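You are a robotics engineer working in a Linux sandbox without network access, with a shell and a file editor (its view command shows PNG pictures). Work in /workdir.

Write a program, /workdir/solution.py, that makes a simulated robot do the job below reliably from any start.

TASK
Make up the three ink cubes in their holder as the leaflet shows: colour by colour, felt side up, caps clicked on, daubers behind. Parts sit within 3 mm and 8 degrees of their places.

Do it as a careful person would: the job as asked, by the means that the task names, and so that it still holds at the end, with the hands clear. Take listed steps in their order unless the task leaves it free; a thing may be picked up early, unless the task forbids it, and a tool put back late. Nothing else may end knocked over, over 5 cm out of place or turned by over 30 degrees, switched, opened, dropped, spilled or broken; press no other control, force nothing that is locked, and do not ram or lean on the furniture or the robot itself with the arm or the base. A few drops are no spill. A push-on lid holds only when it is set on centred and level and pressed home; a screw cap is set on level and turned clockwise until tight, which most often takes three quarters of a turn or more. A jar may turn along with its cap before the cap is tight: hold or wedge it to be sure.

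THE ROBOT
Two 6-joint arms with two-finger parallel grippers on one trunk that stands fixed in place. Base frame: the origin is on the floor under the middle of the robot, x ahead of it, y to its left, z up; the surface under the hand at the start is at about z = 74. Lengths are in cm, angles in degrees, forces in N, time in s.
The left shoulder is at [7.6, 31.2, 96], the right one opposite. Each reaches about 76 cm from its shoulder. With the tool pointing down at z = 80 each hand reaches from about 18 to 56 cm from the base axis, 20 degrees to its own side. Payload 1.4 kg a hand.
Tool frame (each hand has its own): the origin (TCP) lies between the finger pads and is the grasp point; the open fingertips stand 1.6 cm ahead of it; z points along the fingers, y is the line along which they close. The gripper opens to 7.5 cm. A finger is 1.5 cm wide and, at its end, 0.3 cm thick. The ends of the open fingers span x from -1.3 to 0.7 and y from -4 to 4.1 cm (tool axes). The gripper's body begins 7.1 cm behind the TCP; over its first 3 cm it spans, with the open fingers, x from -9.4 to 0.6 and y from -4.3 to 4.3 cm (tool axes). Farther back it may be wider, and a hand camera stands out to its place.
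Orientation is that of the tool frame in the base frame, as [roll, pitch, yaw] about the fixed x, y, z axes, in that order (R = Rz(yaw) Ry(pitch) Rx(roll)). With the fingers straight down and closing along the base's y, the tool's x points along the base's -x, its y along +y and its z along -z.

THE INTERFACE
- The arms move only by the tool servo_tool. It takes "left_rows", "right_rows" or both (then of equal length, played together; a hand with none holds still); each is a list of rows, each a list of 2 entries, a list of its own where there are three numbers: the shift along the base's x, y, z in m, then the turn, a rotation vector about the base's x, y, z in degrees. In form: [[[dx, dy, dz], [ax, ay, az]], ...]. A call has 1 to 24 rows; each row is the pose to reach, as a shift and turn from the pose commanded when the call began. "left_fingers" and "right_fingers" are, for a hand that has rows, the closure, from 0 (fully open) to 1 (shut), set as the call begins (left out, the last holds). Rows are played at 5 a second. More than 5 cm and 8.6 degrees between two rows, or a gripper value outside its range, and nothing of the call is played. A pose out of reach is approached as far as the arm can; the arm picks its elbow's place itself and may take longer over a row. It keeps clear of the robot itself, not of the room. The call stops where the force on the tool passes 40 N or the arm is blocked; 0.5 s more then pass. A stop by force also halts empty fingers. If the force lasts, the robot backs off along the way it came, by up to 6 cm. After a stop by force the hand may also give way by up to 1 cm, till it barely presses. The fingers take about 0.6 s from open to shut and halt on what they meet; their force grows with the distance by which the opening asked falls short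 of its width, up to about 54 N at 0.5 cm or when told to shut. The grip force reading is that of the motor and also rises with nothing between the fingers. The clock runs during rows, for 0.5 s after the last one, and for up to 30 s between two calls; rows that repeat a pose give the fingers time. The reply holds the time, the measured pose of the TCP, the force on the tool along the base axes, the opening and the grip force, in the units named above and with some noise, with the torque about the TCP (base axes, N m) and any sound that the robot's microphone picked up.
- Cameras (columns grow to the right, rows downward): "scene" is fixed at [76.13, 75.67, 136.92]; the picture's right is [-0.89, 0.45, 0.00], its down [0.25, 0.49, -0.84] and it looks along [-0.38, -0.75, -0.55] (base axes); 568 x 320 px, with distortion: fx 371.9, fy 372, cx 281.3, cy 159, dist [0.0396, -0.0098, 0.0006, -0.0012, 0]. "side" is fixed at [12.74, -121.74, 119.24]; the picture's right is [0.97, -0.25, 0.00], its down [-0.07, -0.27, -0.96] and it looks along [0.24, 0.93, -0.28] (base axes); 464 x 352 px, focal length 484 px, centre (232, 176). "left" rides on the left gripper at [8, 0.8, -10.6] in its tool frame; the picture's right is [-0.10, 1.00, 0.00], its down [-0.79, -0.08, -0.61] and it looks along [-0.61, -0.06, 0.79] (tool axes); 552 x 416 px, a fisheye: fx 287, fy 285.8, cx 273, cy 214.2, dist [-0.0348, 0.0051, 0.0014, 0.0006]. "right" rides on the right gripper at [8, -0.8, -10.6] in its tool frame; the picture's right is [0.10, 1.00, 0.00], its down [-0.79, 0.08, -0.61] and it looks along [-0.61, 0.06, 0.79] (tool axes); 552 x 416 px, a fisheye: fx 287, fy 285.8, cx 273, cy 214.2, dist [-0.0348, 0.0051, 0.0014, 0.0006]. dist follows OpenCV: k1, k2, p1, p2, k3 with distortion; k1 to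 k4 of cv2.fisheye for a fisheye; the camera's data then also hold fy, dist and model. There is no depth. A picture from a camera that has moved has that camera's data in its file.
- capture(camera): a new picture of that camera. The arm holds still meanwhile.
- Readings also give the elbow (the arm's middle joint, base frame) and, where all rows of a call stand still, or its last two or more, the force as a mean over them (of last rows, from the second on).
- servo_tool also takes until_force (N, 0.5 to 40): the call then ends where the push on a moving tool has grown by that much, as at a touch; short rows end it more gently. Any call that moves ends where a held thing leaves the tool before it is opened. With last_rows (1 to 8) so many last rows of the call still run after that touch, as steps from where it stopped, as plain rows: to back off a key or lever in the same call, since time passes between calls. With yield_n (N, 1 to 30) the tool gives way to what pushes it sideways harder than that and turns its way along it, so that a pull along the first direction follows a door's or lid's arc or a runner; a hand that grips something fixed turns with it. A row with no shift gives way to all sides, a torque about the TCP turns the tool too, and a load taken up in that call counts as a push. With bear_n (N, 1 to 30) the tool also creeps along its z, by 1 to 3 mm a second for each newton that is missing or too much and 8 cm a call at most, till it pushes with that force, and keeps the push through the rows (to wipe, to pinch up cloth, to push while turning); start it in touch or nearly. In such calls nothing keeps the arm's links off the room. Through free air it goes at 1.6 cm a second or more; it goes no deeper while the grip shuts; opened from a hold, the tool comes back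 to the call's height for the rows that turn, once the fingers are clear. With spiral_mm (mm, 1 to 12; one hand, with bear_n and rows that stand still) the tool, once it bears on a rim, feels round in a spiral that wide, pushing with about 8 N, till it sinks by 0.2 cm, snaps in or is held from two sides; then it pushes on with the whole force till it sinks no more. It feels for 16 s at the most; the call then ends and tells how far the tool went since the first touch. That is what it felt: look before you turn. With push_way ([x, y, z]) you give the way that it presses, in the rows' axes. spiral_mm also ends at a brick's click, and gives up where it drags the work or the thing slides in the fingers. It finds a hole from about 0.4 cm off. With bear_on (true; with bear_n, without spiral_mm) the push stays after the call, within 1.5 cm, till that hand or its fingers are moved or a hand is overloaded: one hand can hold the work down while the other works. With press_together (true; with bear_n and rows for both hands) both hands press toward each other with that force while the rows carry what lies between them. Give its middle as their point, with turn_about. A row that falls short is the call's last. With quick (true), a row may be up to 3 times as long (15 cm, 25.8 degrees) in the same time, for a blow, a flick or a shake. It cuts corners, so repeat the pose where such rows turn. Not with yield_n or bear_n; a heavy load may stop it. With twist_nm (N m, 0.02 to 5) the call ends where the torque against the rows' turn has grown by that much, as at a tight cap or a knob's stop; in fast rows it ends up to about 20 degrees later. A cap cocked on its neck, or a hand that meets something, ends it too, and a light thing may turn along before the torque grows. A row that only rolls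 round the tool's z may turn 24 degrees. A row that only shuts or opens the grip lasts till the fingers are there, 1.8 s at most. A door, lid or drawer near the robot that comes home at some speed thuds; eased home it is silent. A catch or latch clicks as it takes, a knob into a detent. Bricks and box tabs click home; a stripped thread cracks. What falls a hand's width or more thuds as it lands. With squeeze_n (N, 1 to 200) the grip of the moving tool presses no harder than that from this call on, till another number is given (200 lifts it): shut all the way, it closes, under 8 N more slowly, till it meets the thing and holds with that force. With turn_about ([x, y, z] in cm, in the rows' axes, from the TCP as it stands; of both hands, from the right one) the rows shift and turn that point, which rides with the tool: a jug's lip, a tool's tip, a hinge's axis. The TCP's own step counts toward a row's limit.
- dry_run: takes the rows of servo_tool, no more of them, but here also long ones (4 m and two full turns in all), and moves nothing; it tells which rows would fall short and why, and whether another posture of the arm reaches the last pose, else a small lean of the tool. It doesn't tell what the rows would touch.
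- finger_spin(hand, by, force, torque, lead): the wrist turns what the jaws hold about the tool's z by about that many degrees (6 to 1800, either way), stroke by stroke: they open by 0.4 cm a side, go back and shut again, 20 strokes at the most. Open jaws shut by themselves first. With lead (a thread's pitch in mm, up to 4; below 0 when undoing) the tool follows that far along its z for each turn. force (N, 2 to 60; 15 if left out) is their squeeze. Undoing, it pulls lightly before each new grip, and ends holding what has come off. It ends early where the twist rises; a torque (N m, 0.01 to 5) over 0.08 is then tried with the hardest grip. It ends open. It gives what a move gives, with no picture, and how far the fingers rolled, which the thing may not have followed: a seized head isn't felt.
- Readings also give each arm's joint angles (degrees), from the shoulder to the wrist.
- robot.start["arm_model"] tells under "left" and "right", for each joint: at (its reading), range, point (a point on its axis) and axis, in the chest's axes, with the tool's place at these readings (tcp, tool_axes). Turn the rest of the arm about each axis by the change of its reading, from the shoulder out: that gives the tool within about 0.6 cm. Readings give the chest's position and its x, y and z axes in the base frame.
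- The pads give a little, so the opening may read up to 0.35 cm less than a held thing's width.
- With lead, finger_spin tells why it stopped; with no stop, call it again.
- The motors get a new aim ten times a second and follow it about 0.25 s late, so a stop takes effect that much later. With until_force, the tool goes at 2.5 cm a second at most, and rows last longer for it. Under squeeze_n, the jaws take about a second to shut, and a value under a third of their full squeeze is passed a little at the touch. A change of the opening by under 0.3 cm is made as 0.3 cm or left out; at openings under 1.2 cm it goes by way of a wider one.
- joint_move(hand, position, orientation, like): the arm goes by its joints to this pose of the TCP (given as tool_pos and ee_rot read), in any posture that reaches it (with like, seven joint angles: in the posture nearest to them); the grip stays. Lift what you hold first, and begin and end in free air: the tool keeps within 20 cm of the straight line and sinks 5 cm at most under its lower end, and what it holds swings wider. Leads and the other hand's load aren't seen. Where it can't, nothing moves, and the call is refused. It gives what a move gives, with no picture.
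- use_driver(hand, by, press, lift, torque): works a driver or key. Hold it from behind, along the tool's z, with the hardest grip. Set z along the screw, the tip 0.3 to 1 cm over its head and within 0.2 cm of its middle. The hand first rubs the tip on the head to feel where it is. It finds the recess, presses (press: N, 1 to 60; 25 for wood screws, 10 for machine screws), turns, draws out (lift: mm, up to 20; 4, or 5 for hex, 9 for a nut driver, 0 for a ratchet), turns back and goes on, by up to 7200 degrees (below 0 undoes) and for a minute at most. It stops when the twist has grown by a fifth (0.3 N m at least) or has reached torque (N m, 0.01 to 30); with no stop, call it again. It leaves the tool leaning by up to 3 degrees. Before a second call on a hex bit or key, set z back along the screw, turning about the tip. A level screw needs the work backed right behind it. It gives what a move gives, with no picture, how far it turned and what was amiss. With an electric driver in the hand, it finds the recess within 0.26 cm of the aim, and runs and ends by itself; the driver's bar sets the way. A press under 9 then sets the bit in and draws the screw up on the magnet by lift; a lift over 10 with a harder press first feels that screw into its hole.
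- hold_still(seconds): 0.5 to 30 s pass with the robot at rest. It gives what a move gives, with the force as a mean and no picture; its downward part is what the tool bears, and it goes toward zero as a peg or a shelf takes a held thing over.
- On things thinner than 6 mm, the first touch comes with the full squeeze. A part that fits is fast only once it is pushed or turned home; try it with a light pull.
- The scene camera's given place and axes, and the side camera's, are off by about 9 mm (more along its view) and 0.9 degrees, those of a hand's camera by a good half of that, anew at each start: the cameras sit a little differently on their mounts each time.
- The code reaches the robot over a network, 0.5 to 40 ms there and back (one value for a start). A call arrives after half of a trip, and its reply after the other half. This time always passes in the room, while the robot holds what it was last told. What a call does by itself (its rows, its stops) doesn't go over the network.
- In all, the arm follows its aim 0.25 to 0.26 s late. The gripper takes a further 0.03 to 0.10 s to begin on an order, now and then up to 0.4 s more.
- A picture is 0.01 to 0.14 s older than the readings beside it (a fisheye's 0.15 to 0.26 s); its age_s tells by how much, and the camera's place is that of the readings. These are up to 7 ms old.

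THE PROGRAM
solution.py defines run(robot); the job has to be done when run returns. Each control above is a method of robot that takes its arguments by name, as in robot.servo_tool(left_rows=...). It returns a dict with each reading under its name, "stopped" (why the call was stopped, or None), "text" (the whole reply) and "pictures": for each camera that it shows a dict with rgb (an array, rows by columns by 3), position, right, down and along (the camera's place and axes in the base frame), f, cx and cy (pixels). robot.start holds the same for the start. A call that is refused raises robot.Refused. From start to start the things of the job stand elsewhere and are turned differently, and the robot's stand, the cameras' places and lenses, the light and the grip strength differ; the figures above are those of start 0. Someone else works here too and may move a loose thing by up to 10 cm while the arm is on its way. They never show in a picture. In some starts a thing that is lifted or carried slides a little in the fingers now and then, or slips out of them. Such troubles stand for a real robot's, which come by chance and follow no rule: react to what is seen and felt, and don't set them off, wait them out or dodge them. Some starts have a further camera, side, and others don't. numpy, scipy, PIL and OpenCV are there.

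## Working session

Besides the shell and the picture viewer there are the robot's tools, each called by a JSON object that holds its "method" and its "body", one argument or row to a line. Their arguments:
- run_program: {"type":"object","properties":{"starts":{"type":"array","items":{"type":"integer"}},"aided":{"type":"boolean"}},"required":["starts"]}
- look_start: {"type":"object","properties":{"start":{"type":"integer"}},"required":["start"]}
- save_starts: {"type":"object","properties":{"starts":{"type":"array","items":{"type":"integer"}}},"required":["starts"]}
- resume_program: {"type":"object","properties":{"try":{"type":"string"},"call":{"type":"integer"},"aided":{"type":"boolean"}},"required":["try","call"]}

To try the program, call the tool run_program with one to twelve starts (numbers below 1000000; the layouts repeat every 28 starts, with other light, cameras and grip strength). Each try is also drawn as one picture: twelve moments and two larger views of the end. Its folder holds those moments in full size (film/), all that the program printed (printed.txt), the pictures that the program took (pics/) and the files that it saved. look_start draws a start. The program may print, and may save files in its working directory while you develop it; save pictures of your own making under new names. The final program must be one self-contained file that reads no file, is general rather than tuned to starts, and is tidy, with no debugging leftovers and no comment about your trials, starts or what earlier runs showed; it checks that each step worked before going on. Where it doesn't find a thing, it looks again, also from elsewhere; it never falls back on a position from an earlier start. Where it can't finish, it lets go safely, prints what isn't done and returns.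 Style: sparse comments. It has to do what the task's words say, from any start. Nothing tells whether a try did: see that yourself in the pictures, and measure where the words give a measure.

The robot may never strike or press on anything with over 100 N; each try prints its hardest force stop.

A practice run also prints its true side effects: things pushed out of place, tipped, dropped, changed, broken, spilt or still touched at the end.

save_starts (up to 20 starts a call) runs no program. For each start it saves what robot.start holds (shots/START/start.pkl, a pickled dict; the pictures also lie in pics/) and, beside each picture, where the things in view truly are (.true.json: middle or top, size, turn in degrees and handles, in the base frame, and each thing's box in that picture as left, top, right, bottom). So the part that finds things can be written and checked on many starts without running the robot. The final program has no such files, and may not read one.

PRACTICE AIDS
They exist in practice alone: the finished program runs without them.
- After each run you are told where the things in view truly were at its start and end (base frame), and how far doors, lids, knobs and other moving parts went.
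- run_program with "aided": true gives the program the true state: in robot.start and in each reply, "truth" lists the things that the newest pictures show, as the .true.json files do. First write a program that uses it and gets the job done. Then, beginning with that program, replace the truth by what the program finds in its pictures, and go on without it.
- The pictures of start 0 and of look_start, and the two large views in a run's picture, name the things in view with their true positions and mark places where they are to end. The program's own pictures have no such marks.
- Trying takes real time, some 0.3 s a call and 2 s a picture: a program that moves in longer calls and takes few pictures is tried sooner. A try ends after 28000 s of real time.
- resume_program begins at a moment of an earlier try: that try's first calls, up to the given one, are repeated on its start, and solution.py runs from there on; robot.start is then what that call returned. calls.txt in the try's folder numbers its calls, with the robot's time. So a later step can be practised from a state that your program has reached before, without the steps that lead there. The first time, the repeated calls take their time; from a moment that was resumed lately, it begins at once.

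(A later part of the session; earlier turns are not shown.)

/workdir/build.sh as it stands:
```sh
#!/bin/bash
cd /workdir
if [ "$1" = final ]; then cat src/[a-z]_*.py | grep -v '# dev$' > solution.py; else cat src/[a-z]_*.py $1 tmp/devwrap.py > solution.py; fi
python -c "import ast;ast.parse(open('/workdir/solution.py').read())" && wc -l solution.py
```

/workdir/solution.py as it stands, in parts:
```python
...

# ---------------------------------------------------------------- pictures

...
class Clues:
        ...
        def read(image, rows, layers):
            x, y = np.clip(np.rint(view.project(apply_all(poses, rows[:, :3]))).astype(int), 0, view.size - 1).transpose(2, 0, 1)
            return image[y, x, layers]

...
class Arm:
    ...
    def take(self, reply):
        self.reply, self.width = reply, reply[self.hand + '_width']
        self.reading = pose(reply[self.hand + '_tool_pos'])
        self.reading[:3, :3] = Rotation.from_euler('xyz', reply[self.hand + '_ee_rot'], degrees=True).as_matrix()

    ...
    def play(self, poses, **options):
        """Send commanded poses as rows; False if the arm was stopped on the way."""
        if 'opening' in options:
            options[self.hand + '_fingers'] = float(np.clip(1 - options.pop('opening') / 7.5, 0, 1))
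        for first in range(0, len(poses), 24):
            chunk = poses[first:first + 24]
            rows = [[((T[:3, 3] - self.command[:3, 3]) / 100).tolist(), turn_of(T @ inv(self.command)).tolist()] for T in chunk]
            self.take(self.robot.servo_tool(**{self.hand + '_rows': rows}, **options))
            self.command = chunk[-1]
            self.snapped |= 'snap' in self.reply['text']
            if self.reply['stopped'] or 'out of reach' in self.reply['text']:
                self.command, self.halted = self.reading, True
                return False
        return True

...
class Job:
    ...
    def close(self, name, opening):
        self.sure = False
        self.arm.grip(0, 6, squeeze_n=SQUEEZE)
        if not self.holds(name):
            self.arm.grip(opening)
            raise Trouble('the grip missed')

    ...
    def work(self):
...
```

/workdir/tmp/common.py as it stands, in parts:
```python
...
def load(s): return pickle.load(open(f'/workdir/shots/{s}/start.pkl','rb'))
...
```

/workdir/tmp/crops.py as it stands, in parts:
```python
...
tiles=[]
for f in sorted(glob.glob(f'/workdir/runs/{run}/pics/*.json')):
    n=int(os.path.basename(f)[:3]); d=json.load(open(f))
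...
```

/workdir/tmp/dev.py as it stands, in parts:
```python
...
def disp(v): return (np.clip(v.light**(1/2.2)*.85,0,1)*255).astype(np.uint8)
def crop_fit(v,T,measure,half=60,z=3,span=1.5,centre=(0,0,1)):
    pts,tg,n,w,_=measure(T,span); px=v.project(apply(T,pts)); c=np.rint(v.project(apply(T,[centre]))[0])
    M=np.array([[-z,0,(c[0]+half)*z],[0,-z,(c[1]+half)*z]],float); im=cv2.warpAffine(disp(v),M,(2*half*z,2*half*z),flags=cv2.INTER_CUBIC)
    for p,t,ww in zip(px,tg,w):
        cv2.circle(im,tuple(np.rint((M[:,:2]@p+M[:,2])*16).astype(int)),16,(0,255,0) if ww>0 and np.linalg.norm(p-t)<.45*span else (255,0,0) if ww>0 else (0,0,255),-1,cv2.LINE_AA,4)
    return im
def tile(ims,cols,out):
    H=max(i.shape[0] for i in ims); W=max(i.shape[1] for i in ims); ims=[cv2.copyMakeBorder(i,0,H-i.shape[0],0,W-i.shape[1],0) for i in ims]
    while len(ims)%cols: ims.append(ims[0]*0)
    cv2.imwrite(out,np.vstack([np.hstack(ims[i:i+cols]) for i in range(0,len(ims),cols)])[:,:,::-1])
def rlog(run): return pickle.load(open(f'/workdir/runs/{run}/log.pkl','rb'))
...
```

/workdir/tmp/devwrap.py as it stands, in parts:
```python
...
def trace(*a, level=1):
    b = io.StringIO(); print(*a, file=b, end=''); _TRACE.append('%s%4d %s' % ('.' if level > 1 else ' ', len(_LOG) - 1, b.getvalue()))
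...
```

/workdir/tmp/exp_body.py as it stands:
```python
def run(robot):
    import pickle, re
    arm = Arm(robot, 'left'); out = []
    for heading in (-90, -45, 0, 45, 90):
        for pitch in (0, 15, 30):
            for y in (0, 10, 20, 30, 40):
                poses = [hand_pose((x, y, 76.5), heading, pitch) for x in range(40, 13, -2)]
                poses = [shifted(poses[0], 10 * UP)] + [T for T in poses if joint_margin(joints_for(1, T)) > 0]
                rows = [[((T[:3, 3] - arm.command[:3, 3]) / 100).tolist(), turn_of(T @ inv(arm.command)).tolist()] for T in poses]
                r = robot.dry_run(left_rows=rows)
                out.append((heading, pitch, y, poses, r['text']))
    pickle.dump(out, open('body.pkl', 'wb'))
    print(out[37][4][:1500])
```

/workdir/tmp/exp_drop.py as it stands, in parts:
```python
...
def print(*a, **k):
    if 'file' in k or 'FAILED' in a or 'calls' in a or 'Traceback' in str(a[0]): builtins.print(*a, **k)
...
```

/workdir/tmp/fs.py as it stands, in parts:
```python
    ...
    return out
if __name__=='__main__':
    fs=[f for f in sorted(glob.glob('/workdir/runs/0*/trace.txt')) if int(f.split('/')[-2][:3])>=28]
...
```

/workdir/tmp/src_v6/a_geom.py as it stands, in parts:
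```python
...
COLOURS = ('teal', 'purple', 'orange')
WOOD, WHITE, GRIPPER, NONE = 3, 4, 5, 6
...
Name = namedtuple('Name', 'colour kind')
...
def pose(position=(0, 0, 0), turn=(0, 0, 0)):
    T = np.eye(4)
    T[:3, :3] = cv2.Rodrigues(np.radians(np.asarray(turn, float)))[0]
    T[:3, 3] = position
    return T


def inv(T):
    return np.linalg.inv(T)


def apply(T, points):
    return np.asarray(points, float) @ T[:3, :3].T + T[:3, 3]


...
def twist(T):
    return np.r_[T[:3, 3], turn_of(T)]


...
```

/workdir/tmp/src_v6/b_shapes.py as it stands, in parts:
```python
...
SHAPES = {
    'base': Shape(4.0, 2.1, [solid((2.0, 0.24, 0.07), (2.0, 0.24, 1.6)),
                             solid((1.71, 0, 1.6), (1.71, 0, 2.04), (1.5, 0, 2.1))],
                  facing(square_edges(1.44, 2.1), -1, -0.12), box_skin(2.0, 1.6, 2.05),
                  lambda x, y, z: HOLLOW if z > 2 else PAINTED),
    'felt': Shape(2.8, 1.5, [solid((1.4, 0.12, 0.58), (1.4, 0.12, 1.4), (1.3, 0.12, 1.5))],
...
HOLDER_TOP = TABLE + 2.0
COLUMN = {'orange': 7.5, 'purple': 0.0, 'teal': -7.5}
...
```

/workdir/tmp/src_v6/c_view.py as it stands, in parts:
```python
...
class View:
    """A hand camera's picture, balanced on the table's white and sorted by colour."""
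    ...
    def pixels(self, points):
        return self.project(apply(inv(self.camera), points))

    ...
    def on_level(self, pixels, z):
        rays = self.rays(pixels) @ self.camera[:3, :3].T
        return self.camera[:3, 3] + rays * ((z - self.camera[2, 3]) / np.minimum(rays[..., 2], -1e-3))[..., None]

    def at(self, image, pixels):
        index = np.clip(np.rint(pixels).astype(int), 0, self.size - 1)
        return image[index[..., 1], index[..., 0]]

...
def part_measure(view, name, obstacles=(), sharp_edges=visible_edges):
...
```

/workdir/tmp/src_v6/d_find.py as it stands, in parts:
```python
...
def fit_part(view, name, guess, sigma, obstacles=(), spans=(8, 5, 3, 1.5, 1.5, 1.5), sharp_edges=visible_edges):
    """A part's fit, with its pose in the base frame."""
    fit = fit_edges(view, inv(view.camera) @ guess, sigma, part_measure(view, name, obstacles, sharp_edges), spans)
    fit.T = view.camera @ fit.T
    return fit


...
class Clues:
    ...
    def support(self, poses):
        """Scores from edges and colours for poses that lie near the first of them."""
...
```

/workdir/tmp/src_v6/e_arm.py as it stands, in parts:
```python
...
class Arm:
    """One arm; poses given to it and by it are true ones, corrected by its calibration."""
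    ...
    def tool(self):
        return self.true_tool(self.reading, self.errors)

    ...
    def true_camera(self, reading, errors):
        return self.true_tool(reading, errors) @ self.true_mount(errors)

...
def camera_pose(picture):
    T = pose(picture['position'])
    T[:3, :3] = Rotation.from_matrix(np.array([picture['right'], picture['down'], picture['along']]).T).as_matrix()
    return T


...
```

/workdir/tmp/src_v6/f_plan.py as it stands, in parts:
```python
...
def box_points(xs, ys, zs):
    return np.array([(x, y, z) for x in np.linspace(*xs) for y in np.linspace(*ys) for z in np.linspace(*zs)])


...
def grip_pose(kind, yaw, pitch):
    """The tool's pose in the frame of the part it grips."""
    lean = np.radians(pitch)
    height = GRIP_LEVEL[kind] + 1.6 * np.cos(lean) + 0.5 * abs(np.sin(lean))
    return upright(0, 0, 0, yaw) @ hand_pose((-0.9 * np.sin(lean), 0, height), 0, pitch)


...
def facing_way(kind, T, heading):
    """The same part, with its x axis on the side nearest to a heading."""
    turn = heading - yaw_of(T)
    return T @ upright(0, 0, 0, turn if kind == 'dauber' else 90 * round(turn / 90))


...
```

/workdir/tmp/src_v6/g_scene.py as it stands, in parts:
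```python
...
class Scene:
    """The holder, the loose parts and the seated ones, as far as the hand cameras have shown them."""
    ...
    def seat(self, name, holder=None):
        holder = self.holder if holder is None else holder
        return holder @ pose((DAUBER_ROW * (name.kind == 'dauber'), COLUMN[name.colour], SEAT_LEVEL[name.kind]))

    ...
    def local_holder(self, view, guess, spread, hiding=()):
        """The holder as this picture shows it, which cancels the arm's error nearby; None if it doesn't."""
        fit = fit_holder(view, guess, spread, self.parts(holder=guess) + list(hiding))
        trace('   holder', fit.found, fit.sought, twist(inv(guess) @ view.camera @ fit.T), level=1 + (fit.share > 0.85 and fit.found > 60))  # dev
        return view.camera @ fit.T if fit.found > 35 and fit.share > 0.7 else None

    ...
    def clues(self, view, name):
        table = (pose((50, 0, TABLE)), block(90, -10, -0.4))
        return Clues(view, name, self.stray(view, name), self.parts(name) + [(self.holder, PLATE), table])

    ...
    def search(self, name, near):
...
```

```bash
cd /workdir/tmp; cat > fs2.py <<'EOF'
from dev import *
import re
D=pickle.load(open('fs.pkl','rb'))
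def scene(d):
    sc=Scene([]); sc.holder=sc.plate=d['holder']; sc.seated={Name(*n) for n in d['seated']}; return sc
def top(d,v=None,half=2.6,n=104,z=1.42):
    v=v or View(d['pic'],d['camera']); a=np.linspace(half,-half,n); X,Y=np.meshgrid(a,a,indexing='ij')
    P=apply(d['holder'],np.stack([X,Y+COLUMN[d['name'][0]],X*0+z],-1))
    return cv2.remap(disp(v),v.pixels(P).astype(np.float32),None,cv2.INTER_CUBIC)
def sheet(ks,out,cols=12,text=lambda k:str(k)):
    ims=[]
    for k in ks:
        im=top(D[k]); cv2.putText(im,text(k),(1,10),0,0.36,(255,255,255),1); ims.append(im)
    tile(ims,cols,out)
if __name__=='__main__':
    ks=[]
    for c in COLOURS:
        for kind in ('base','felt'):
            s=[k for k,d in enumerate(D) if d['name']==(c,kind)]; ks+=[s[i] for i in np.linspace(0,len(s)-1,24).astype(int)]
    sheet(ks,'a.png')
EOF
python fs2.py
```

```text
(no output)
```

View /workdir/tmp/a.png

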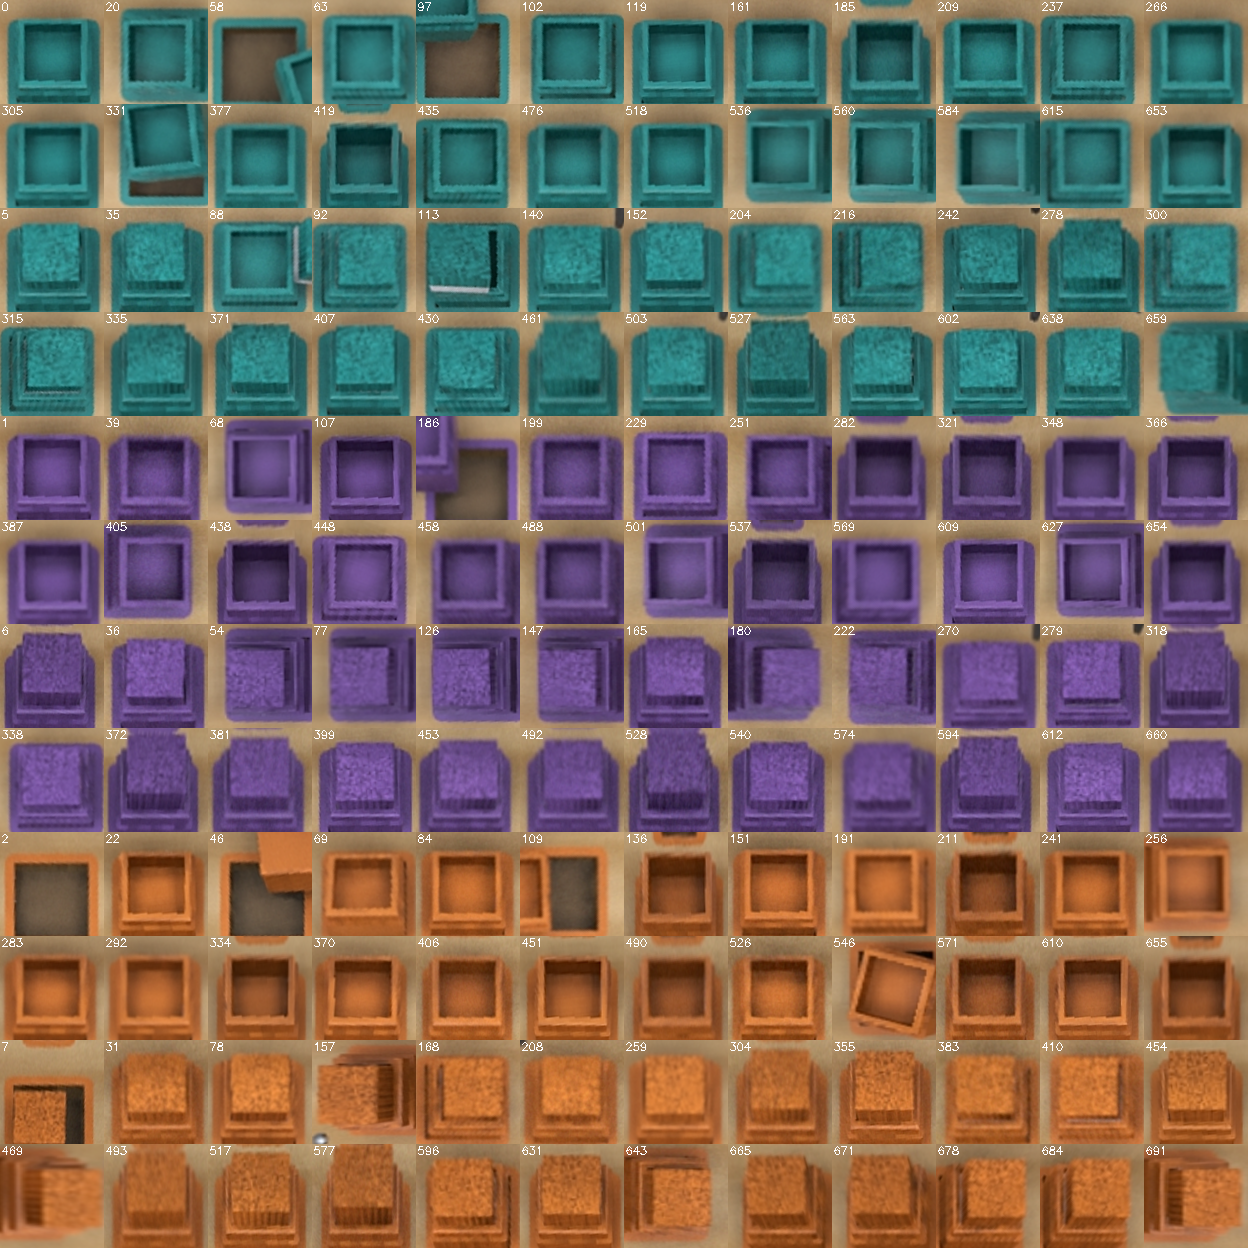

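```bash
cd /workdir/tmp; cat > fs3.py <<'EOF'
from fs2 import *
import multiprocessing as mp
cv2.setNumThreads(1)
def one(k):
    d=D[k]; sc=scene(d); name=Name(d['name'][0],'felt'); sc.seated.discard(name); v=View(d['pic'],d['camera']); seat=sc.seat(name)
    filled=sc.clues(v,name).support(seat[None])[0]
    mask=(v.label==WHITE)&~ndimage.maximum_filter(v.label==WOOD,7)
    white=(abs(apply(inv(seat),v.on_level(np.argwhere(mask)[:,::-1],HOLDER_TOP+1.5))[:,:2]).max(1)<2).sum()
    out=[filled,white]
    for half in (0.9,1.05,1.2):
        px=v.pixels(apply(seat,box_points((-half,half,15),(-half,half,15),(1.5,1.5,1))))
        for s in (1,1.5,2.2):
            sh=v.at(cv2.GaussianBlur(v.light.max(2),(0,0),s),px); out.append(np.percentile(sh,8)/np.percentile(sh,92))
    out.append(np.mean(v.at(v.label,px)==COLOURS.index(name.colour)))
    e=v.camera[:3,3]-seat[:3,3]; out+=[np.linalg.norm(e),np.degrees(np.arccos(e[2]/np.linalg.norm(e)))]
    return out
if __name__=='__main__':
    R=np.array(mp.Pool(2).map(one,range(len(D)))); pickle.dump(R,open('fs3.pkl','wb'))
    felt=np.array([d['name'][1]=='felt' for d in D]); single=np.array([not d['multi'] for d in D])
    for j in range(R.shape[1]):
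        print(j,'felt',np.percentile(R[felt&single,j],[0,1,2,5,50,100]),'empty',np.percentile(R[~felt&single,j],[0,50,95,98,99,100]))
EOF
python fs3.py; grep -n "def box_points" -A4 ../src/*.py
```

```text
0 felt [-14.09  -7.83  -7.73  -7.11   1.09   8.92] empty [-21.12 -12.32  -6.83  -5.18  -4.76  -3.23]
1 felt [0. 0. 0. 0. 0. 0.] empty [ 0.    0.    0.   14.28 61.64 87.  ]
2 felt [0.23 0.51 0.53 0.54 0.71 0.83] empty [0.04 0.16 0.26 0.28 0.29 0.31]
3 felt [0.33 0.53 0.54 0.56 0.73 0.86] empty [0.05 0.18 0.28 0.31 0.32 0.33]
4 felt [0.46 0.56 0.57 0.58 0.76 0.89] empty [0.06 0.21 0.32 0.35 0.36 0.37]
5 felt [0.23 0.5  0.51 0.53 0.68 0.82] empty [0.04 0.16 0.25 0.29 0.29 0.3 ]
6 felt [0.32 0.53 0.54 0.55 0.7  0.84] empty [0.05 0.17 0.27 0.31 0.32 0.32]
7 felt [0.44 0.56 0.56 0.57 0.73 0.87] empty [0.06 0.21 0.31 0.34 0.36 0.36]
8 felt [0.17 0.5  0.51 0.52 0.65 0.81] empty [0.04 0.16 0.27 0.29 0.31 0.32]
9 felt [0.28 0.53 0.53 0.54 0.68 0.84] empty [0.05 0.18 0.29 0.31 0.33 0.34]
10 felt [0.41 0.56 0.57 0.57 0.7  0.86] empty [0.07 0.21 0.33 0.34 0.37 0.37]
11 felt [0.39 0.96 0.97 0.97 1.   1.  ] empty [0.67 0.87 0.99 1.   1.   1.  ]
12 felt [15.73 16.03 16.36 16.67 18.17 19.81] empty [15.33 17.1  18.27 18.36 18.65 18.95]
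13 felt [22.71 23.81 24.17 25.68 38.09 48.81] empty [24.3  36.16 50.75 51.81 52.58 53.88]
../src/f_plan.py:26:def box_points(xs, ys, zs):
../src/f_plan.py-27-    return np.array([(x, y, z) for x in np.linspace(*xs) for y in np.linspace(*ys) for z in np.linspace(*zs)])
../src/f_plan.py-28-
../src/f_plan.py-29-
../src/f_plan.py-30-FINGER = finger_points()
```

```bash
cd /workdir/tmp; cat > fs4.py <<'EOF'
from fs2 import *
R=pickle.load(open('fs3.pkl','rb')); felt=np.array([d['name'][1]=='felt' for d in D]); multi=np.array([d['multi'] for d in D])
e=R[:,6]
a=[k for k in np.argsort(e) if felt[k]][:36]; b=[k for k in np.argsort(-e) if not felt[k]][:24]
sheet(a+b,'a.png',text=lambda k:'%d %.2f w%d o%.1f'%(k,e[k],R[k,1],R[k,11]))
for k in a[:16]+b[:8]: print(k,D[k]['run'],D[k]['i'],D[k]['name'],D[k]['multi'],R[k,[0,1,6,11,12,13]])
EOF
python fs4.py
```

```text
9 028_start21 343 ('orange', 'felt') True [-9.07  0.    0.07  0.71 20.63 29.2 ]
10 028_start21 339 ('orange', 'felt') True [-17.47   0.     0.08   0.7   20.66  28.9 ]
8 028_start21 347 ('orange', 'felt') True [-15.58   0.     0.09   0.75  20.33  28.65]
129 030_start14 293 ('orange', 'felt') True [-19.46   0.     0.21   0.85  21.54  41.07]
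90 029_start25 334 ('teal', 'felt') True [-6.69  0.    0.21  0.93 22.12 31.15]
128 030_start14 297 ('orange', 'felt') True [-21.83   0.     0.27   0.96  20.91  38.37]
89 029_start25 338 ('teal', 'felt') True [-10.62   2.     0.29   1.    21.13  26.33]
127 030_start14 301 ('orange', 'felt') True [-14.32   0.     0.31   0.97  19.09  31.41]
7 028_start21 321 ('orange', 'felt') False [-14.09   0.     0.32   0.39  16.29  47.47]
88 029_start25 342 ('teal', 'felt') True [ -7.03 108.     0.38   1.    19.89  17.64]
91 029_start25 394 ('teal', 'felt') False [ 4.62  0.    0.52  0.99 18.09 35.05]
215 031_start16 225 ('teal', 'felt') False [ 0.22  0.    0.53  0.97 18.72 39.68]
335 033_start44 229 ('teal', 'felt') False [ 2.16  0.    0.54  0.97 17.85 38.47]
50 029_start14 455 ('teal', 'felt') False [ 1.89  0.    0.54  1.   16.86 34.7 ]
293 032_start8 202 ('teal', 'felt') False [ 0.54  0.    0.54  0.98 18.37 39.5 ]
548 037_start72 258 ('teal', 'felt') False [ 0.67  0.    0.55  0.98 17.84 39.37]
329 033_start44 95 ('teal', 'base') True [-12.93   0.     0.58   1.    20.89  21.57]
544 037_start72 176 ('orange', 'base') True [-14.96   0.     0.49   1.    20.54  23.35]
254 031_start8 171 ('orange', 'base') True [-11.51   0.     0.45   1.    20.97  26.08]
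108 029_start4 262 ('orange', 'base') True [-9.41  0.    0.44  0.26 20.06 20.85]
330 033_start44 91 ('teal', 'base') True [-4.3   0.    0.44  1.   20.48 21.62]
545 037_start72 172 ('orange', 'base') True [-16.69   0.     0.44   1.    20.47  22.98]
97 029_start4 86 ('teal', 'base') True [-14.69   0.     0.43   0.22  19.83  20.55]
81 029_start25 87 ('teal', 'base') True [-14.47   0.     0.42   1.    20.49  22.84]
```

View /workdir/tmp/a.png

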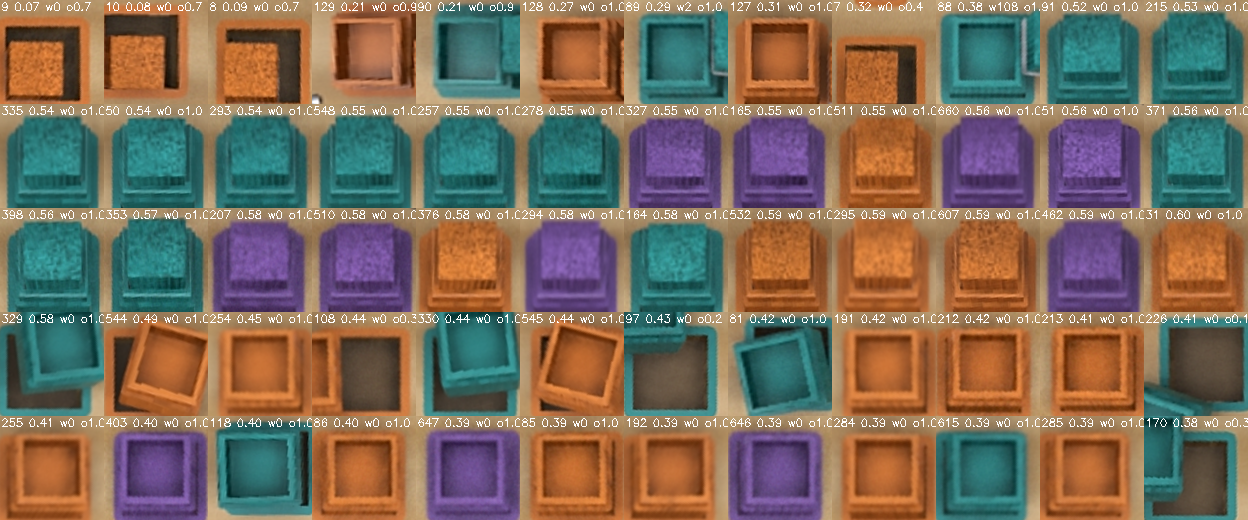

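```bash
cd /workdir/tmp; cat > fs5.py <<'EOF'
from fs2 import *
import multiprocessing as mp
cv2.setNumThreads(1)
V=[(half,s) for half in (1.0,1.15,1.25) for s in (1,1.5,2.2)]
def one(k):
    d=D[k]; sc=scene(d); name=Name(d['name'][0],'felt'); v=View(d['pic'],d['camera']); seat=sc.seat(name); out=[]
    dice=np.random.default_rng(k); jit=pose(np.r_[dice.normal(0,0.08,2),0])
    for J in (np.eye(4),jit):
      for half,s in V:
        P=box_points((-half,half,15),(-half,half,15),(1.5,1.5,1))
        sh=np.log(v.at(cv2.GaussianBlur(v.light.max(2),(0,0),s),v.pixels(apply(seat@J,P)))+0.01)
        out.append(np.std(sh-P@np.linalg.lstsq(P,sh,rcond=None)[0]))
    return out
if __name__=='__main__':
    R=np.array(mp.Pool(2).map(one,range(len(D)))); pickle.dump(R,open('fs5.pkl','wb'))
    felt=np.array([d['name'][1]=='felt' for d in D]); felt[[7,8,9,10,88,89,90,127,128,129]]=False
    np.set_printoptions(precision=3)
    for j in range(R.shape[1]):
        print(V[j%9],'felt',np.percentile(R[felt,j],[50,95,99,100]),'empty',np.percentile(R[~felt,j],[0,1,5,50]),np.where(felt)[0][np.argsort(-R[felt,j])[:4]],np.where(~felt)[0][np.argsort(R[~felt,j])[:4]])
EOF
python fs5.py
```

```text
(1.0, 1) felt [0.08  0.112 0.124 0.132] empty [0.161 0.216 0.243 0.404] [ 50 114 242 176] [226 118  99 191]
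(1.0, 1.5) felt [0.063 0.092 0.102 0.11 ] empty [0.163 0.196 0.22  0.371] [ 50 114 371 242] [226  99 118 254]
(1.0, 2.2) felt [0.047 0.075 0.085 0.093] empty [0.162 0.176 0.188 0.323] [114  50 278 371] [226 329 254 191]
(1.15, 1) felt [0.084 0.12  0.13  0.187] empty [0.224 0.273 0.308 0.459] [114 113 371  50] [329  97 330 544]
(1.15, 1.5) felt [0.069 0.102 0.113 0.162] empty [0.199 0.241 0.27  0.425] [114 113 278 371] [329 212 330 254]
(1.15, 2.2) felt [0.062 0.09  0.114 0.144] empty [0.164 0.199 0.225 0.373] [114 278 113 215] [329 330 254 212]
(1.25, 1) felt [0.104 0.137 0.158 0.305] empty [0.239 0.296 0.333 0.469] [113 114 215 278] [329 330 544 254]
(1.25, 1.5) felt [0.094 0.126 0.156 0.252] empty [0.212 0.259 0.298 0.437] [114 113 278 215] [329 330 254 212]
(1.25, 2.2) felt [0.086 0.118 0.159 0.22 ] empty [0.178 0.213 0.245 0.386] [114 113 278 215] [329 254 212 330]
(1.0, 1) felt [0.081 0.113 0.123 0.13 ] empty [0.15  0.224 0.245 0.411] [ 50 114 242 176] [ 99 118  97 192]
(1.0, 1.5) felt [0.064 0.092 0.102 0.109] empty [0.156 0.203 0.221 0.371] [ 50 114 371 278] [ 99 118  97 212]
(1.0, 2.2) felt [0.048 0.076 0.084 0.102] empty [0.154 0.174 0.19  0.323] [278 114  50  51] [ 99 329 212 254]
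(1.15, 1) felt [0.088 0.127 0.158 0.185] empty [0.224 0.271 0.308 0.458] [125  55 114 141] [329  97 212  86]
(1.15, 1.5) felt [0.074 0.108 0.14  0.161] empty [0.198 0.242 0.273 0.425] [125 114 278  55] [329 212  97 330]
(1.15, 2.2) felt [0.065 0.097 0.122 0.153] empty [0.163 0.202 0.226 0.374] [278 125 114 215] [329 330 212 544]
(1.25, 1) felt [0.111 0.161 0.217 0.293] empty [0.232 0.294 0.329 0.474] [125 316 114 113] [329 191  97 254]
(1.25, 1.5) felt [0.099 0.145 0.192 0.246] empty [0.207 0.259 0.292 0.442] [125 114 278 316] [329 191 254 544]
(1.25, 2.2) felt [0.09  0.133 0.165 0.203] empty [0.172 0.212 0.242 0.392] [114 125 278 215] [329 254 212 544]
```

```bash
cd /workdir; head -c 900 runs/039_start83/calls.txt; echo; wc runs/039_start83/calls.txt; ls runs/039_start83/pics | sed -n '1,12p'; ls runs/039_start83/pics | wc -l; cat runs/039_start83/pics/$(ls runs/039_start83/pics | grep json | sed -n 70p); echo; awk '/orange felt/{f=1} /teal cap$/{f=0} f' runs/040_start83/trace.txt | grep -v 'gap \|  holder ' | cut -c1-200 | head -30; cat tmp/exp_felt.py
```

```text
1 4.4 s servo_tool
2 8.3 s servo_tool
3 8.3 s capture
4 12.6 s servo_tool
5 12.6 s capture
6 15.8 s servo_tool
7 15.8 s capture
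8 19.3 s servo_tool
9 19.3 s capture
10 22.3 s servo_tool
11 22.3 s capture
12 25.4 s servo_tool
13 25.5 s capture
14 31.3 s servo_tool
15 34.0 s servo_tool
16 34.0 s capture
17 37.8 s servo_tool
18 37.8 s capture
19 41.3 s servo_tool
20 41.3 s capture
21 44.7 s servo_tool
22 44.7 s capture
23 47.8 s servo_tool
24 47.8 s capture
25 51.2 s servo_tool
26 51.2 s capture
27 55.3 s servo_tool
28 56.8 s servo_tool
29 56.8 s capture
30 62.3 s servo_tool
31 62.3 s capture
32 65.9 s servo_tool
33 65.9 s capture
34 72.2 s servo_tool
35 74.0 s servo_tool
36 74.0 s capture
37 77.6 s servo_tool
38 81.1 s servo_tool
39 82.7 s servo_tool
40 82.7 s capture
41 86.0 s servo_tool
42 90.9 s servo_tool
43 94.9 s servo_tool
44 98.8 s servo_tool
45 100.6 s servo_tool
46 100.6 s captur
  633  2532 14041 runs/039_start83/calls.txt
000_left.json
000_left.png
000_right.json
000_right.png
000_scene.json
000_scene.png
000_side.json
000_side.png
004_left.json
004_left.png
006_left.json
006_left.png
292
{"position": [34.19, -10.11, 85.09], "right": [0.0279, 0.9978, 0.0601], "down": [0.3644, -0.0661, 0.9289], "along": [0.9308, -0.0041, -0.3655], "f": 287.0, "cx": 273.0, "cy": 214.2, "fy": 285.8, "dist": [-0.0348, 0.0051, 0.0014, 0.0006], "model": "fisheye", "age_s": 0.199}
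  256 orange felt
  259   pick right [ 35.91 -35.43  76.61] heading -0 pitch 10 open 4.6 cost 2.1
. 262    sight 42 42 [ 0.07  0.16 -0.08 -0.03  0.01  1.07] z 73.92
. 264    sight 49 50 [ 0.05 -0.01 -0.00 -0.14  0.10 -0.12] z 73.92
. 269    held 38 38 [-0.02  0.02  0.06 -0.12  0.08  0.21] | slid 38 38 [-0.05  0.01  0.08 -0.36  0.44  0.12]  w 2.7
  269   seat right heading -0 margin 28 tip 0.90
  274    held 30 38 [-0.00 -0.01  0.00 -0.06 -0.03  0.07] | slid 36 41 [ 0.23  0.02 -0.21 -0.29 -2.92  0.09]  w 2.7
. 276       push [ 0.03  0.25  0.82  5.79 -5.75  0.12] corner [ 0.05  0.26 -0.16]
. 277       push [-0.38 -0.38  0.76  5.13 -5.34 -0.15] corner [-0.37 -0.36 -0.20]
. 278       push [-0.17 -0.09  0.08 -0.11  0.29 -0.14] corner [-0.17 -0.08 -0.61]
  279    sunk [-0.17 -0.10  0.14 -0.03  0.38 -0.15]
  283    seated orange felt white 0 filled 1


VARIANTS = {'A': None, 'B': (8, 1.2, 0.5), 'C': (8, 1.2, 1.0), 'D': (8, 2.0, 1.0), 'E': (2, 2.0, 1.0)}
_insert = Job.insert


def insert_variant(self, name, seat, depth, v):
    if VARIANTS[v] is None:
        return _insert(self, name, seat, depth)
    count, pull, keep = VARIANTS[v]
    arm, (half, tilt, inset, _) = self.arm, DIP[name.kind]
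    square = inv(seat) @ self.scene.holder
    way = square[:3, :3] @ np.r_[np.sign(apply(inv(self.scene.holder), arm.foot)[:2]), 0]

    def tool_at(inset, level, tilt):
        part = pose(way * (half - inset) + level * UP, tilt * cross(UP, way)) @ pose(-way * half)
        return seat @ part @ inv(self.held)

    def push(*steps):
        path = [arm.pressing(tool_at(*place), seat[:3, :3] @ (way * side - UP * down), apply(seat, place[1] * UP))
                for *place, side, down in steps]
        if not arm.follow(path, 0.5):
            raise Trouble(arm.reply['stopped'] or 'its seat is out of reach')
        trace('      push', twist(inv(seat) @ arm.tool @ self.held), 'corner', apply(inv(seat) @ arm.tool @ self.held, way * half) - way * half - (0, 0, depth), level=2)

    arm.reach(tool_at(inset, depth + 0.3, tilt), 0.12, 0.6)
    push((inset, depth - 0.2, tilt, 0, 1.2))
    a, b, c = np.array([(0, depth - 0.3, tilt, pull, 1.5), (0, max(depth - 0.55, 0), tilt / 2, pull, 2.5), (0, 0, 0, pull * keep, 3)])
    push(a)
    push(*np.linspace(a, b, count // 2 + 1)[1:], *np.linspace(b, c, count // 2 + 1)[1:], (0, 0, 0, 0, 4))


def insert_exp(self, name, seat, depth):
    arm, scene, shape = self.arm, self.scene, SHAPES[name.kind]
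    if name.kind != 'felt':
        return _insert(self, name, seat, depth)
    holder, heading = seat @ inv(facing_way(name.kind, scene.seat(name), yaw_of(seat))) @ scene.holder, yaw_of(seat)
    res = []
    for v in list(VARIANTS) * 2:
        insert_variant(self, name, seat, depth, v)
        off = twist(inv(seat) @ arm.tool @ self.held)
        view = arm.look()
        found = scene.local_holder(view, holder, 0.3, [(arm.tool @ self.held, shape.box)])
        off = twist(inv(facing_way(name.kind, scene.seat(name, found), heading)) @ arm.tool @ self.held)
        trace('   VAR', v, *name, 'pitch %.0f' % pitch_of(arm.tool), off)
        res.append(v.lower() if off[2] > 0.45 else v)
        arm.relax()
        arm.move(shifted(seat, (depth + 2.2) * UP) @ inv(self.held))
        view = arm.look()
        self.feel(name, view, (0.05, 0.05, 0.05, 0.3, 0.3, 0.3), (1.5,) * 3)
        holder = scene.local_holder(view, holder, 0.6, [(arm.tool @ self.held, shape.box)])
        seat = facing_way(name.kind, scene.seat(name, holder), heading)
    print(*name, arm.hand, 'pitch %.0f' % pitch_of(arm.tool), ''.join(res))
    insert_variant(self, name, seat, depth, 'C')


Job.insert = insert_exp
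ORDER = ORDER[:6]
Scene.inspect = lambda self: None
```

```bash
cd /workdir; ./build.sh >/dev/null; cp solution.py tmp/dev_v6.py; cp tmp/final_v2.py solution.py; cat > tmp/repics.py <<'EOF'
# replay a try's pictures through the dev build, with an ideal arm between them
import sys,glob,json,os,pickle,cv2,numpy as np
from scipy.spatial.transform import Rotation as Rot
G={}; exec(compile(open('/workdir/tmp/dev_v6.py').read(),'sol','exec'),G)
run=sys.argv[1]; stop=int(sys.argv[2]); d=f'/workdir/runs/{run}/pics/'
def pic(f):
    p=json.load(open(f)); p['rgb']=cv2.imread(f[:-5]+'.png')[:,:,::-1].copy(); return p
files=[f for f in sorted(glob.glob(d+'*.json')) if not os.path.basename(f).startswith('000')]
start=pickle.load(open(f'/workdir/runs/040_{run[4:]}/log.pkl','rb'))[0][2]
class Done(BaseException): pass
class Fake:
    class Refused(Exception): pass
    def __init__(s): s.start=start; s.i=0; s.w={'left':7.49,'right':7.49}
    def capture(s,camera):
        f=files[s.i]; s.i+=1; n=int(os.path.basename(f)[:3]); assert camera in f,(f,camera)
        if n>stop: raise Done
        G['_LOG'][:]=[0]*n; STATE[n-1]=([a.errors for a in job.arms],job.scene.holder,{tuple(k):v for k,v in job.scene.loose.items()},{tuple(k) for k in job.scene.seated},job.held)
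        return {'pictures':{camera:pic(f)}}
    def servo_tool(s,**k):
        h='left' if 'left_rows' in k else 'right'; arm=job.arms[h=='right']; sh,tu=k[h+'_rows'][-1]
        T=G['pose'](turn=tu)@arm.command; T[:3,3]=arm.command[:3,3]+100*np.array(sh)
        if h+'_fingers' in k: s.w[h]=G['SHAPES'][NAME[0].kind].width-0.08 if 'squeeze_n' in k else 7.5*(1-k[h+'_fingers'])
        return {h+'_width':s.w[h],h+'_tool_pos':T[:3,3],h+'_ee_rot':Rot.from_matrix(T[:3,:3]).as_euler('xyz',degrees=True),'text':'','stopped':None}
STATE={}; NAME=[None]; adv=G['Job'].advance
def advance(self,name,aside): NAME[0]=name; return adv(self,name,aside)
G['Job'].advance=advance
job=G['Job'](Fake())
try: job.work()
except (Done,AssertionError) as e: print(repr(e))
pickle.dump(STATE,open('/workdir/tmp/state.pkl','wb')); open('/workdir/tmp/re.txt','w').write('\n'.join(G['_TRACE']))
EOF
python tmp/repics.py 039_start83 400; awk '/orange felt/{f=1} /teal cap$/{f=0} f' tmp/re.txt | grep -v 'gap \| push ' | cut -c1-170 | head -40
```

```text
orange base: the table was not felt
orange base: the table was not felt
orange base: the table was not felt
orange base: the table was not felt
orange base: the table was not felt
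orange base: the table was not felt
orange base: the table was not felt
orange base: the table was not felt
Not done: orange base, teal felt, purple felt, orange felt, teal cap, purple cap, orange cap, teal dauber, purple dauber, orange dauber
```

```bash
cd /workdir; grep survey tmp/re.txt; python - <<'EOF'
import glob,json,os,numpy as np
for f in sorted(glob.glob('/workdir/runs/039_start83/pics/*.json')):
    n=int(os.path.basename(f)[:3]); d=json.load(open(f))
    if 240<n<400: print(os.path.basename(f)[:-5],d['position'],np.round(d['along'],2))
EOF
```

```text
   79 survey [ 46.96 -10.19  76.00   0.00   0.00  -0.17] 12 sights 9 19 tips 2
242_right [37.08, -2.92, 87.22] [ 0.74  0.04 -0.67]
247_right [37.23, -2.78, 91.41] [ 0.74  0.04 -0.67]
251_right [30.6, -46.09, 92.37] [ 0.56  0.23 -0.8 ]
253_right [30.17, -45.28, 88.66] [ 0.59  0.15 -0.8 ]
259_right [30.08, -45.18, 91.34] [ 0.58  0.15 -0.8 ]
263_right [38.77, -17.98, 92.81] [ 0.61  0.04 -0.79]
268_right [38.82, -17.9, 89.95] [ 0.6   0.04 -0.8 ]
272_right [38.75, -17.9, 94.01] [ 0.6   0.04 -0.8 ]
278_left [45.48, 22.83, 87.14] [ 0.81  0.46 -0.37]
280_left [45.52, 22.76, 83.35] [ 0.8   0.47 -0.37]
289_left [45.53, 22.78, 85.87] [ 0.8   0.47 -0.37]
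293_left [34.09, -10.13, 87.91] [ 0.93 -0.01 -0.36]
299_left [34.19, -10.11, 85.09] [ 0.93 -0.   -0.37]
304_left [33.94, -9.84, 89.27] [ 0.93 -0.   -0.37]
310_right [26.25, -35.83, 90.84] [ 0.73  0.04 -0.68]
312_right [26.26, -35.72, 87.14] [ 0.73  0.06 -0.68]
320_right [26.36, -35.59, 89.91] [ 0.73  0.05 -0.68]
325_right [37.08, -2.87, 91.29] [ 0.73  0.04 -0.68]
330_right [37.0, -3.42, 90.18] [ 0.67  0.03 -0.75]
334_right [37.75, -2.8, 92.41] [ 0.69  0.04 -0.72]
339_right [36.95, -3.39, 90.15] [ 0.67  0.03 -0.74]
342_right [37.67, -2.9, 92.22] [ 0.69  0.04 -0.72]
347_right [37.09, -3.38, 90.18] [ 0.67  0.03 -0.75]
354_right [24.49, -7.37, 92.2] [ 0.4   0.56 -0.72]
366_right [24.28, -7.67, 90.77] [ 0.42  0.6  -0.68]
368_right [24.07, -7.97, 87.44] [ 0.43  0.6  -0.68]
372_right [23.98, -8.12, 90.02] [ 0.42  0.6  -0.68]
377_right [36.89, -2.87, 91.13] [ 0.73  0.04 -0.68]
383_right [37.34, -3.22, 89.85] [ 0.69  0.03 -0.72]
386_right [37.47, -2.92, 92.05] [ 0.7   0.04 -0.72]
391_right [36.72, -3.29, 90.1] [ 0.67  0.03 -0.74]
394_right [37.52, -2.81, 92.04] [ 0.7   0.04 -0.71]
```

```bash
cd /workdir/tmp; cat > r83.py <<'EOF'
from dev import *
S=pickle.load(open('state.pkl','rb')); errs,H,_,_,_=S[max(S)]
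class R: start=rlog('040_start83')[0][2]
arm=Arm(R,'right'); arm.errors=errs[1]; sc=Scene([arm]); sc.holder=sc.plate=H
sc.seated={Name(c,'base') for c in COLOURS}|{Name(c,'felt') for c in COLOURS[:2]}; name=Name('orange','felt'); ims=[]
held=inv(grip_pose('felt',0,10))
for n in (320,325,330,334,339,342,347,372,377,383,386,391):
    f=f'../runs/039_start83/pics/{n}_right'; p=json.load(open(f+'.json')); p['rgb']=cv2.imread(f+'.png')[:,:,::-1].copy()
    arm.reading=camera_pose(p)@inv(arm.mount); v=View(p,arm.true_camera(arm.reading,arm.errors))
    if n in (320,372):
        fit=fit_part(v,name,arm.tool@inv(grip_pose('felt',0,10)),(0.2,0.15,0.12,0.5,0.7,0.8),spans=(8,5,3,1.5,1.5,1.5)); held=inv(arm.tool)@fit.T; print(n,'held',fit.found,fit.sought,twist(grip_pose('felt',0,10)@held))
    else:
        Hl=sc.local_holder(v,H,0.6,[(arm.tool@held,SHAPES['felt'].box)]); seat=facing_way('felt',sc.seat(name,Hl),0)
        fit=fit_part(v,name,arm.tool@held,(0.3,0.1,0.3,1,4,1),spans=(1.5,)*5)
        print(n,'rigid',twist(inv(seat)@arm.tool@held),'seen',twist(inv(seat)@fit.T),fit.found,fit.sought)
    im=crop_fit(v,inv(v.camera)@arm.tool@held,part_measure(v,name),half=52,z=3); cv2.putText(im,str(n),(3,14),0,0.5,(255,255,255),1); ims.append(im)
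tile(ims,4,'a.png')
EOF
python r83.py
```

```text
320 held 37 37 [ 0.    0.02  0.08 -0.13 -0.06  0.51]
325 rigid [-0.18  0.    2.81  0.08  0.55  0.01] seen [ 0.01  0.04  2.63 -0.18 -1.77  0.1 ] 32 40
330 rigid [-1.44 -0.82  0.93 -0.89  6.07  0.21] seen [-1.31 -0.79  0.73 -1.19  5.64  0.32] 31 44
334 rigid [-0.16  0.07  3.39  0.39  3.96 -0.28] seen [-0.05  0.11  3.27  0.19  2.57 -0.18] 37 45
339 rigid [-1.43 -0.67  0.93 -0.63  5.84  0.37] seen [-1.35 -0.66  0.84 -0.93  4.56  0.46] 29 45
342 rigid [-0.32  0.03  3.19  0.37  4.19  0.08] seen [-0.23  0.05  3.08  0.24  3.26  0.17] 32 42
347 rigid [-1.31 -0.73  0.93 -0.76  6.01  0.11] seen [-1.13 -0.7   0.94 -0.84 -1.24  0.3 ] 36 44
372 held 36 36 [ 0.14  0.01  0.11 -0.07 -0.15  0.23]
377 rigid [-0.33  0.11  2.66  0.03  0.61  0.32] seen [-0.06  0.14  2.38 -0.05 -2.47  0.11] 35 41
383 rigid [-0.51 -0.53  0.89 -0.74  4.06 -0.05] seen [-0.27 -0.5   0.63 -0.91  0.74 -0.01] 40 45
386 rigid [-0.22 -0.15  3.06 -0.22  3.38  0.01] seen [-0.07 -0.16  2.91 -0.33  1.49 -0.05] 30 38
391 rigid [-1.53 -0.62  0.95 -1.16  5.76  0.44] seen [-1.36 -0.6   0.72 -1.58  4.08  0.44] 34 45
```

View /workdir/tmp/a.png

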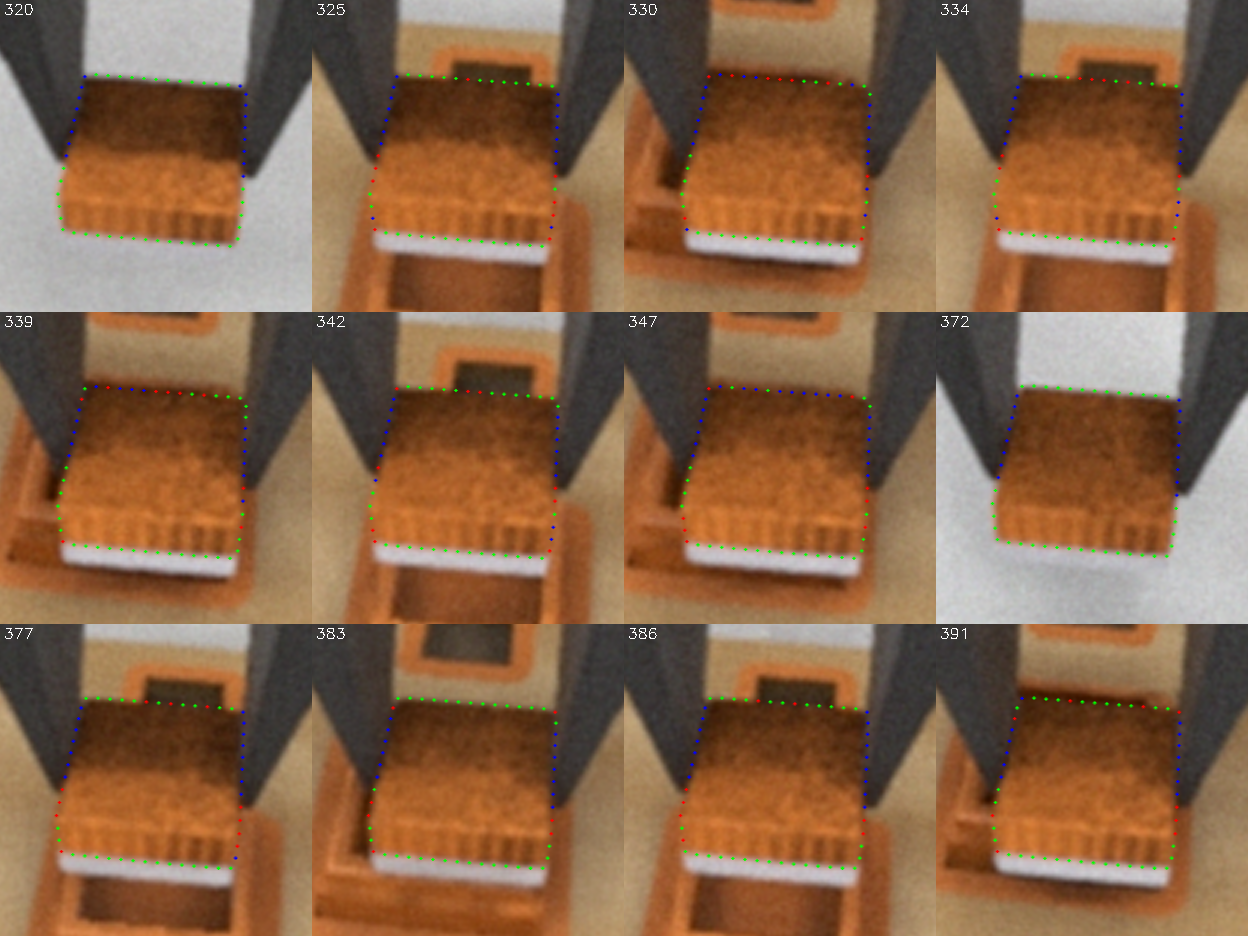

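```bash
cd /workdir/tmp; cat > dip.py <<'EOF'
import sys,glob,re,collections,numpy as np
np.set_printoptions(precision=2,suppress=True,linewidth=170)
rows=collections.defaultdict(list)
for pat in sys.argv[1:]:
  for f in sorted(glob.glob(f'/workdir/runs/{pat}*/trace.txt')):
    pushes=[]
    for l in open(f):
        m=re.match(r'.\s*\d+ (teal|purple|orange) (\w+)',l)
        if m: name=m.groups()
        if ' pick ' in l: pitch=int(re.search(r'pitch (-?\d+)',l)[1])
        if '  seat ' in l: hand=l.split()[2]; heading=int(re.search(r'heading (-?\d+)',l)[1])
        if ' push ' in l: pushes.append([np.array(x.split(),float) for x in re.findall(r'\[(.*?)\]',l)])
        if ' sunk ' in l and len(pushes)>=3:
            v=np.array(re.search(r'\[(.*)\]',l)[1].split(),float); (t,c1),(_,c2),_=pushes[-3:]
            way=np.sign([t[4],-t[3]])
            rows[name[1],'ahead' if abs(heading)<45 else 'across',pitch//10*10].append(np.r_[-c1[:2]*way,c1[2],-c2[:2]*way,c2[2],v[2]>.45])
for k in sorted(rows):
    r=np.array(rows[k]); print(k,len(r),'mean',r.mean(0),'min inset',r[:,:2].min(0),'sd',r[:,:3].std(0))
EOF
python dip.py 037 038 040
```

```text
('base', 'across', 30) 2 mean [ 0.    0.06 -0.4  -0.21 -0.12 -0.53  0.  ] min inset [-0.01  0.01] sd [0.01 0.05 0.01]
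('base', 'ahead', 0) 17 mean [ 0.15  0.22 -0.31 -0.15 -0.16 -0.61  0.  ] min inset [0.03 0.13] sd [0.07 0.06 0.05]
('base', 'ahead', 10) 11 mean [ 0.02  0.17 -0.31 -0.13 -0.15 -0.59  0.  ] min inset [-0.12 -0.01] sd [0.09 0.1  0.11]
('base', 'ahead', 20) 15 mean [-0.01  0.09 -0.37 -0.08 -0.15 -0.66  0.  ] min inset [-0.1 -0.1] sd [0.04 0.11 0.12]
('base', 'ahead', 30) 2 mean [ 0.04  0.18 -0.29 -0.04 -0.16 -0.71  0.  ] min inset [0.03 0.17] sd [0.01 0.01 0.05]
('cap', 'ahead', 0) 18 mean [-0.3  -0.19 -0.2   0.12  0.24 -0.36  0.  ] min inset [-0.43 -0.31] sd [0.08 0.06 0.03]
('cap', 'ahead', 10) 16 mean [-0.3  -0.2  -0.19  0.08  0.12 -0.36  0.  ] min inset [-0.43 -0.29] sd [0.09 0.11 0.09]
('cap', 'ahead', 20) 6 mean [-0.34 -0.23 -0.18  0.08  0.26 -0.37  0.  ] min inset [-0.44 -0.31] sd [0.07 0.07 0.03]
('cap', 'ahead', 30) 5 mean [-0.33 -0.33 -0.15  0.05  0.11 -0.33  0.  ] min inset [-0.49 -0.41] sd [0.08 0.07 0.04]
('dauber', 'ahead', 0) 2 mean [-0.11 -0.01 -0.2   0.01 -0.04 -0.4   0.  ] min inset [-0.26 -0.29] sd [0.15 0.28 0.01]
('dauber', 'ahead', 10) 10 mean [ 0.    0.17 -0.28 -0.06 -0.17 -0.64  0.  ] min inset [-0.07  0.02] sd [0.05 0.07 0.1 ]
('dauber', 'ahead', 20) 22 mean [-0.02  0.14 -0.25 -0.12 -0.16 -0.6   0.05] min inset [-0.21  0.04] sd [0.07 0.06 0.11]
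('dauber', 'ahead', 30) 13 mean [ 0.01  0.12 -0.25 -0.08 -0.15 -0.5   0.  ] min inset [-0.11 -0.06] sd [0.08 0.08 0.12]
('felt', 'ahead', 0) 11 mean [ 0.15  0.23 -0.19 -0.35 -0.3  -0.51  0.  ] min inset [0.11 0.11] sd [0.03 0.07 0.04]
('felt', 'ahead', 10) 11 mean [ 0.07  0.21 -0.23 -0.31 -0.29 -0.49  0.  ] min inset [-0.07  0.11] sd [0.08 0.06 0.12]
('felt', 'ahead', 20) 12 mean [ 0.04  0.18 -0.24 -0.25 -0.31 -0.54  0.  ] min inset [-0.2  -0.03] sd [0.12 0.09 0.13]
('felt', 'ahead', 30) 14 mean [ 0.02  0.13 -0.32 -0.23 -0.29 -0.52  0.  ] min inset [-0.15 -0.04] sd [0.1  0.12 0.16]
```

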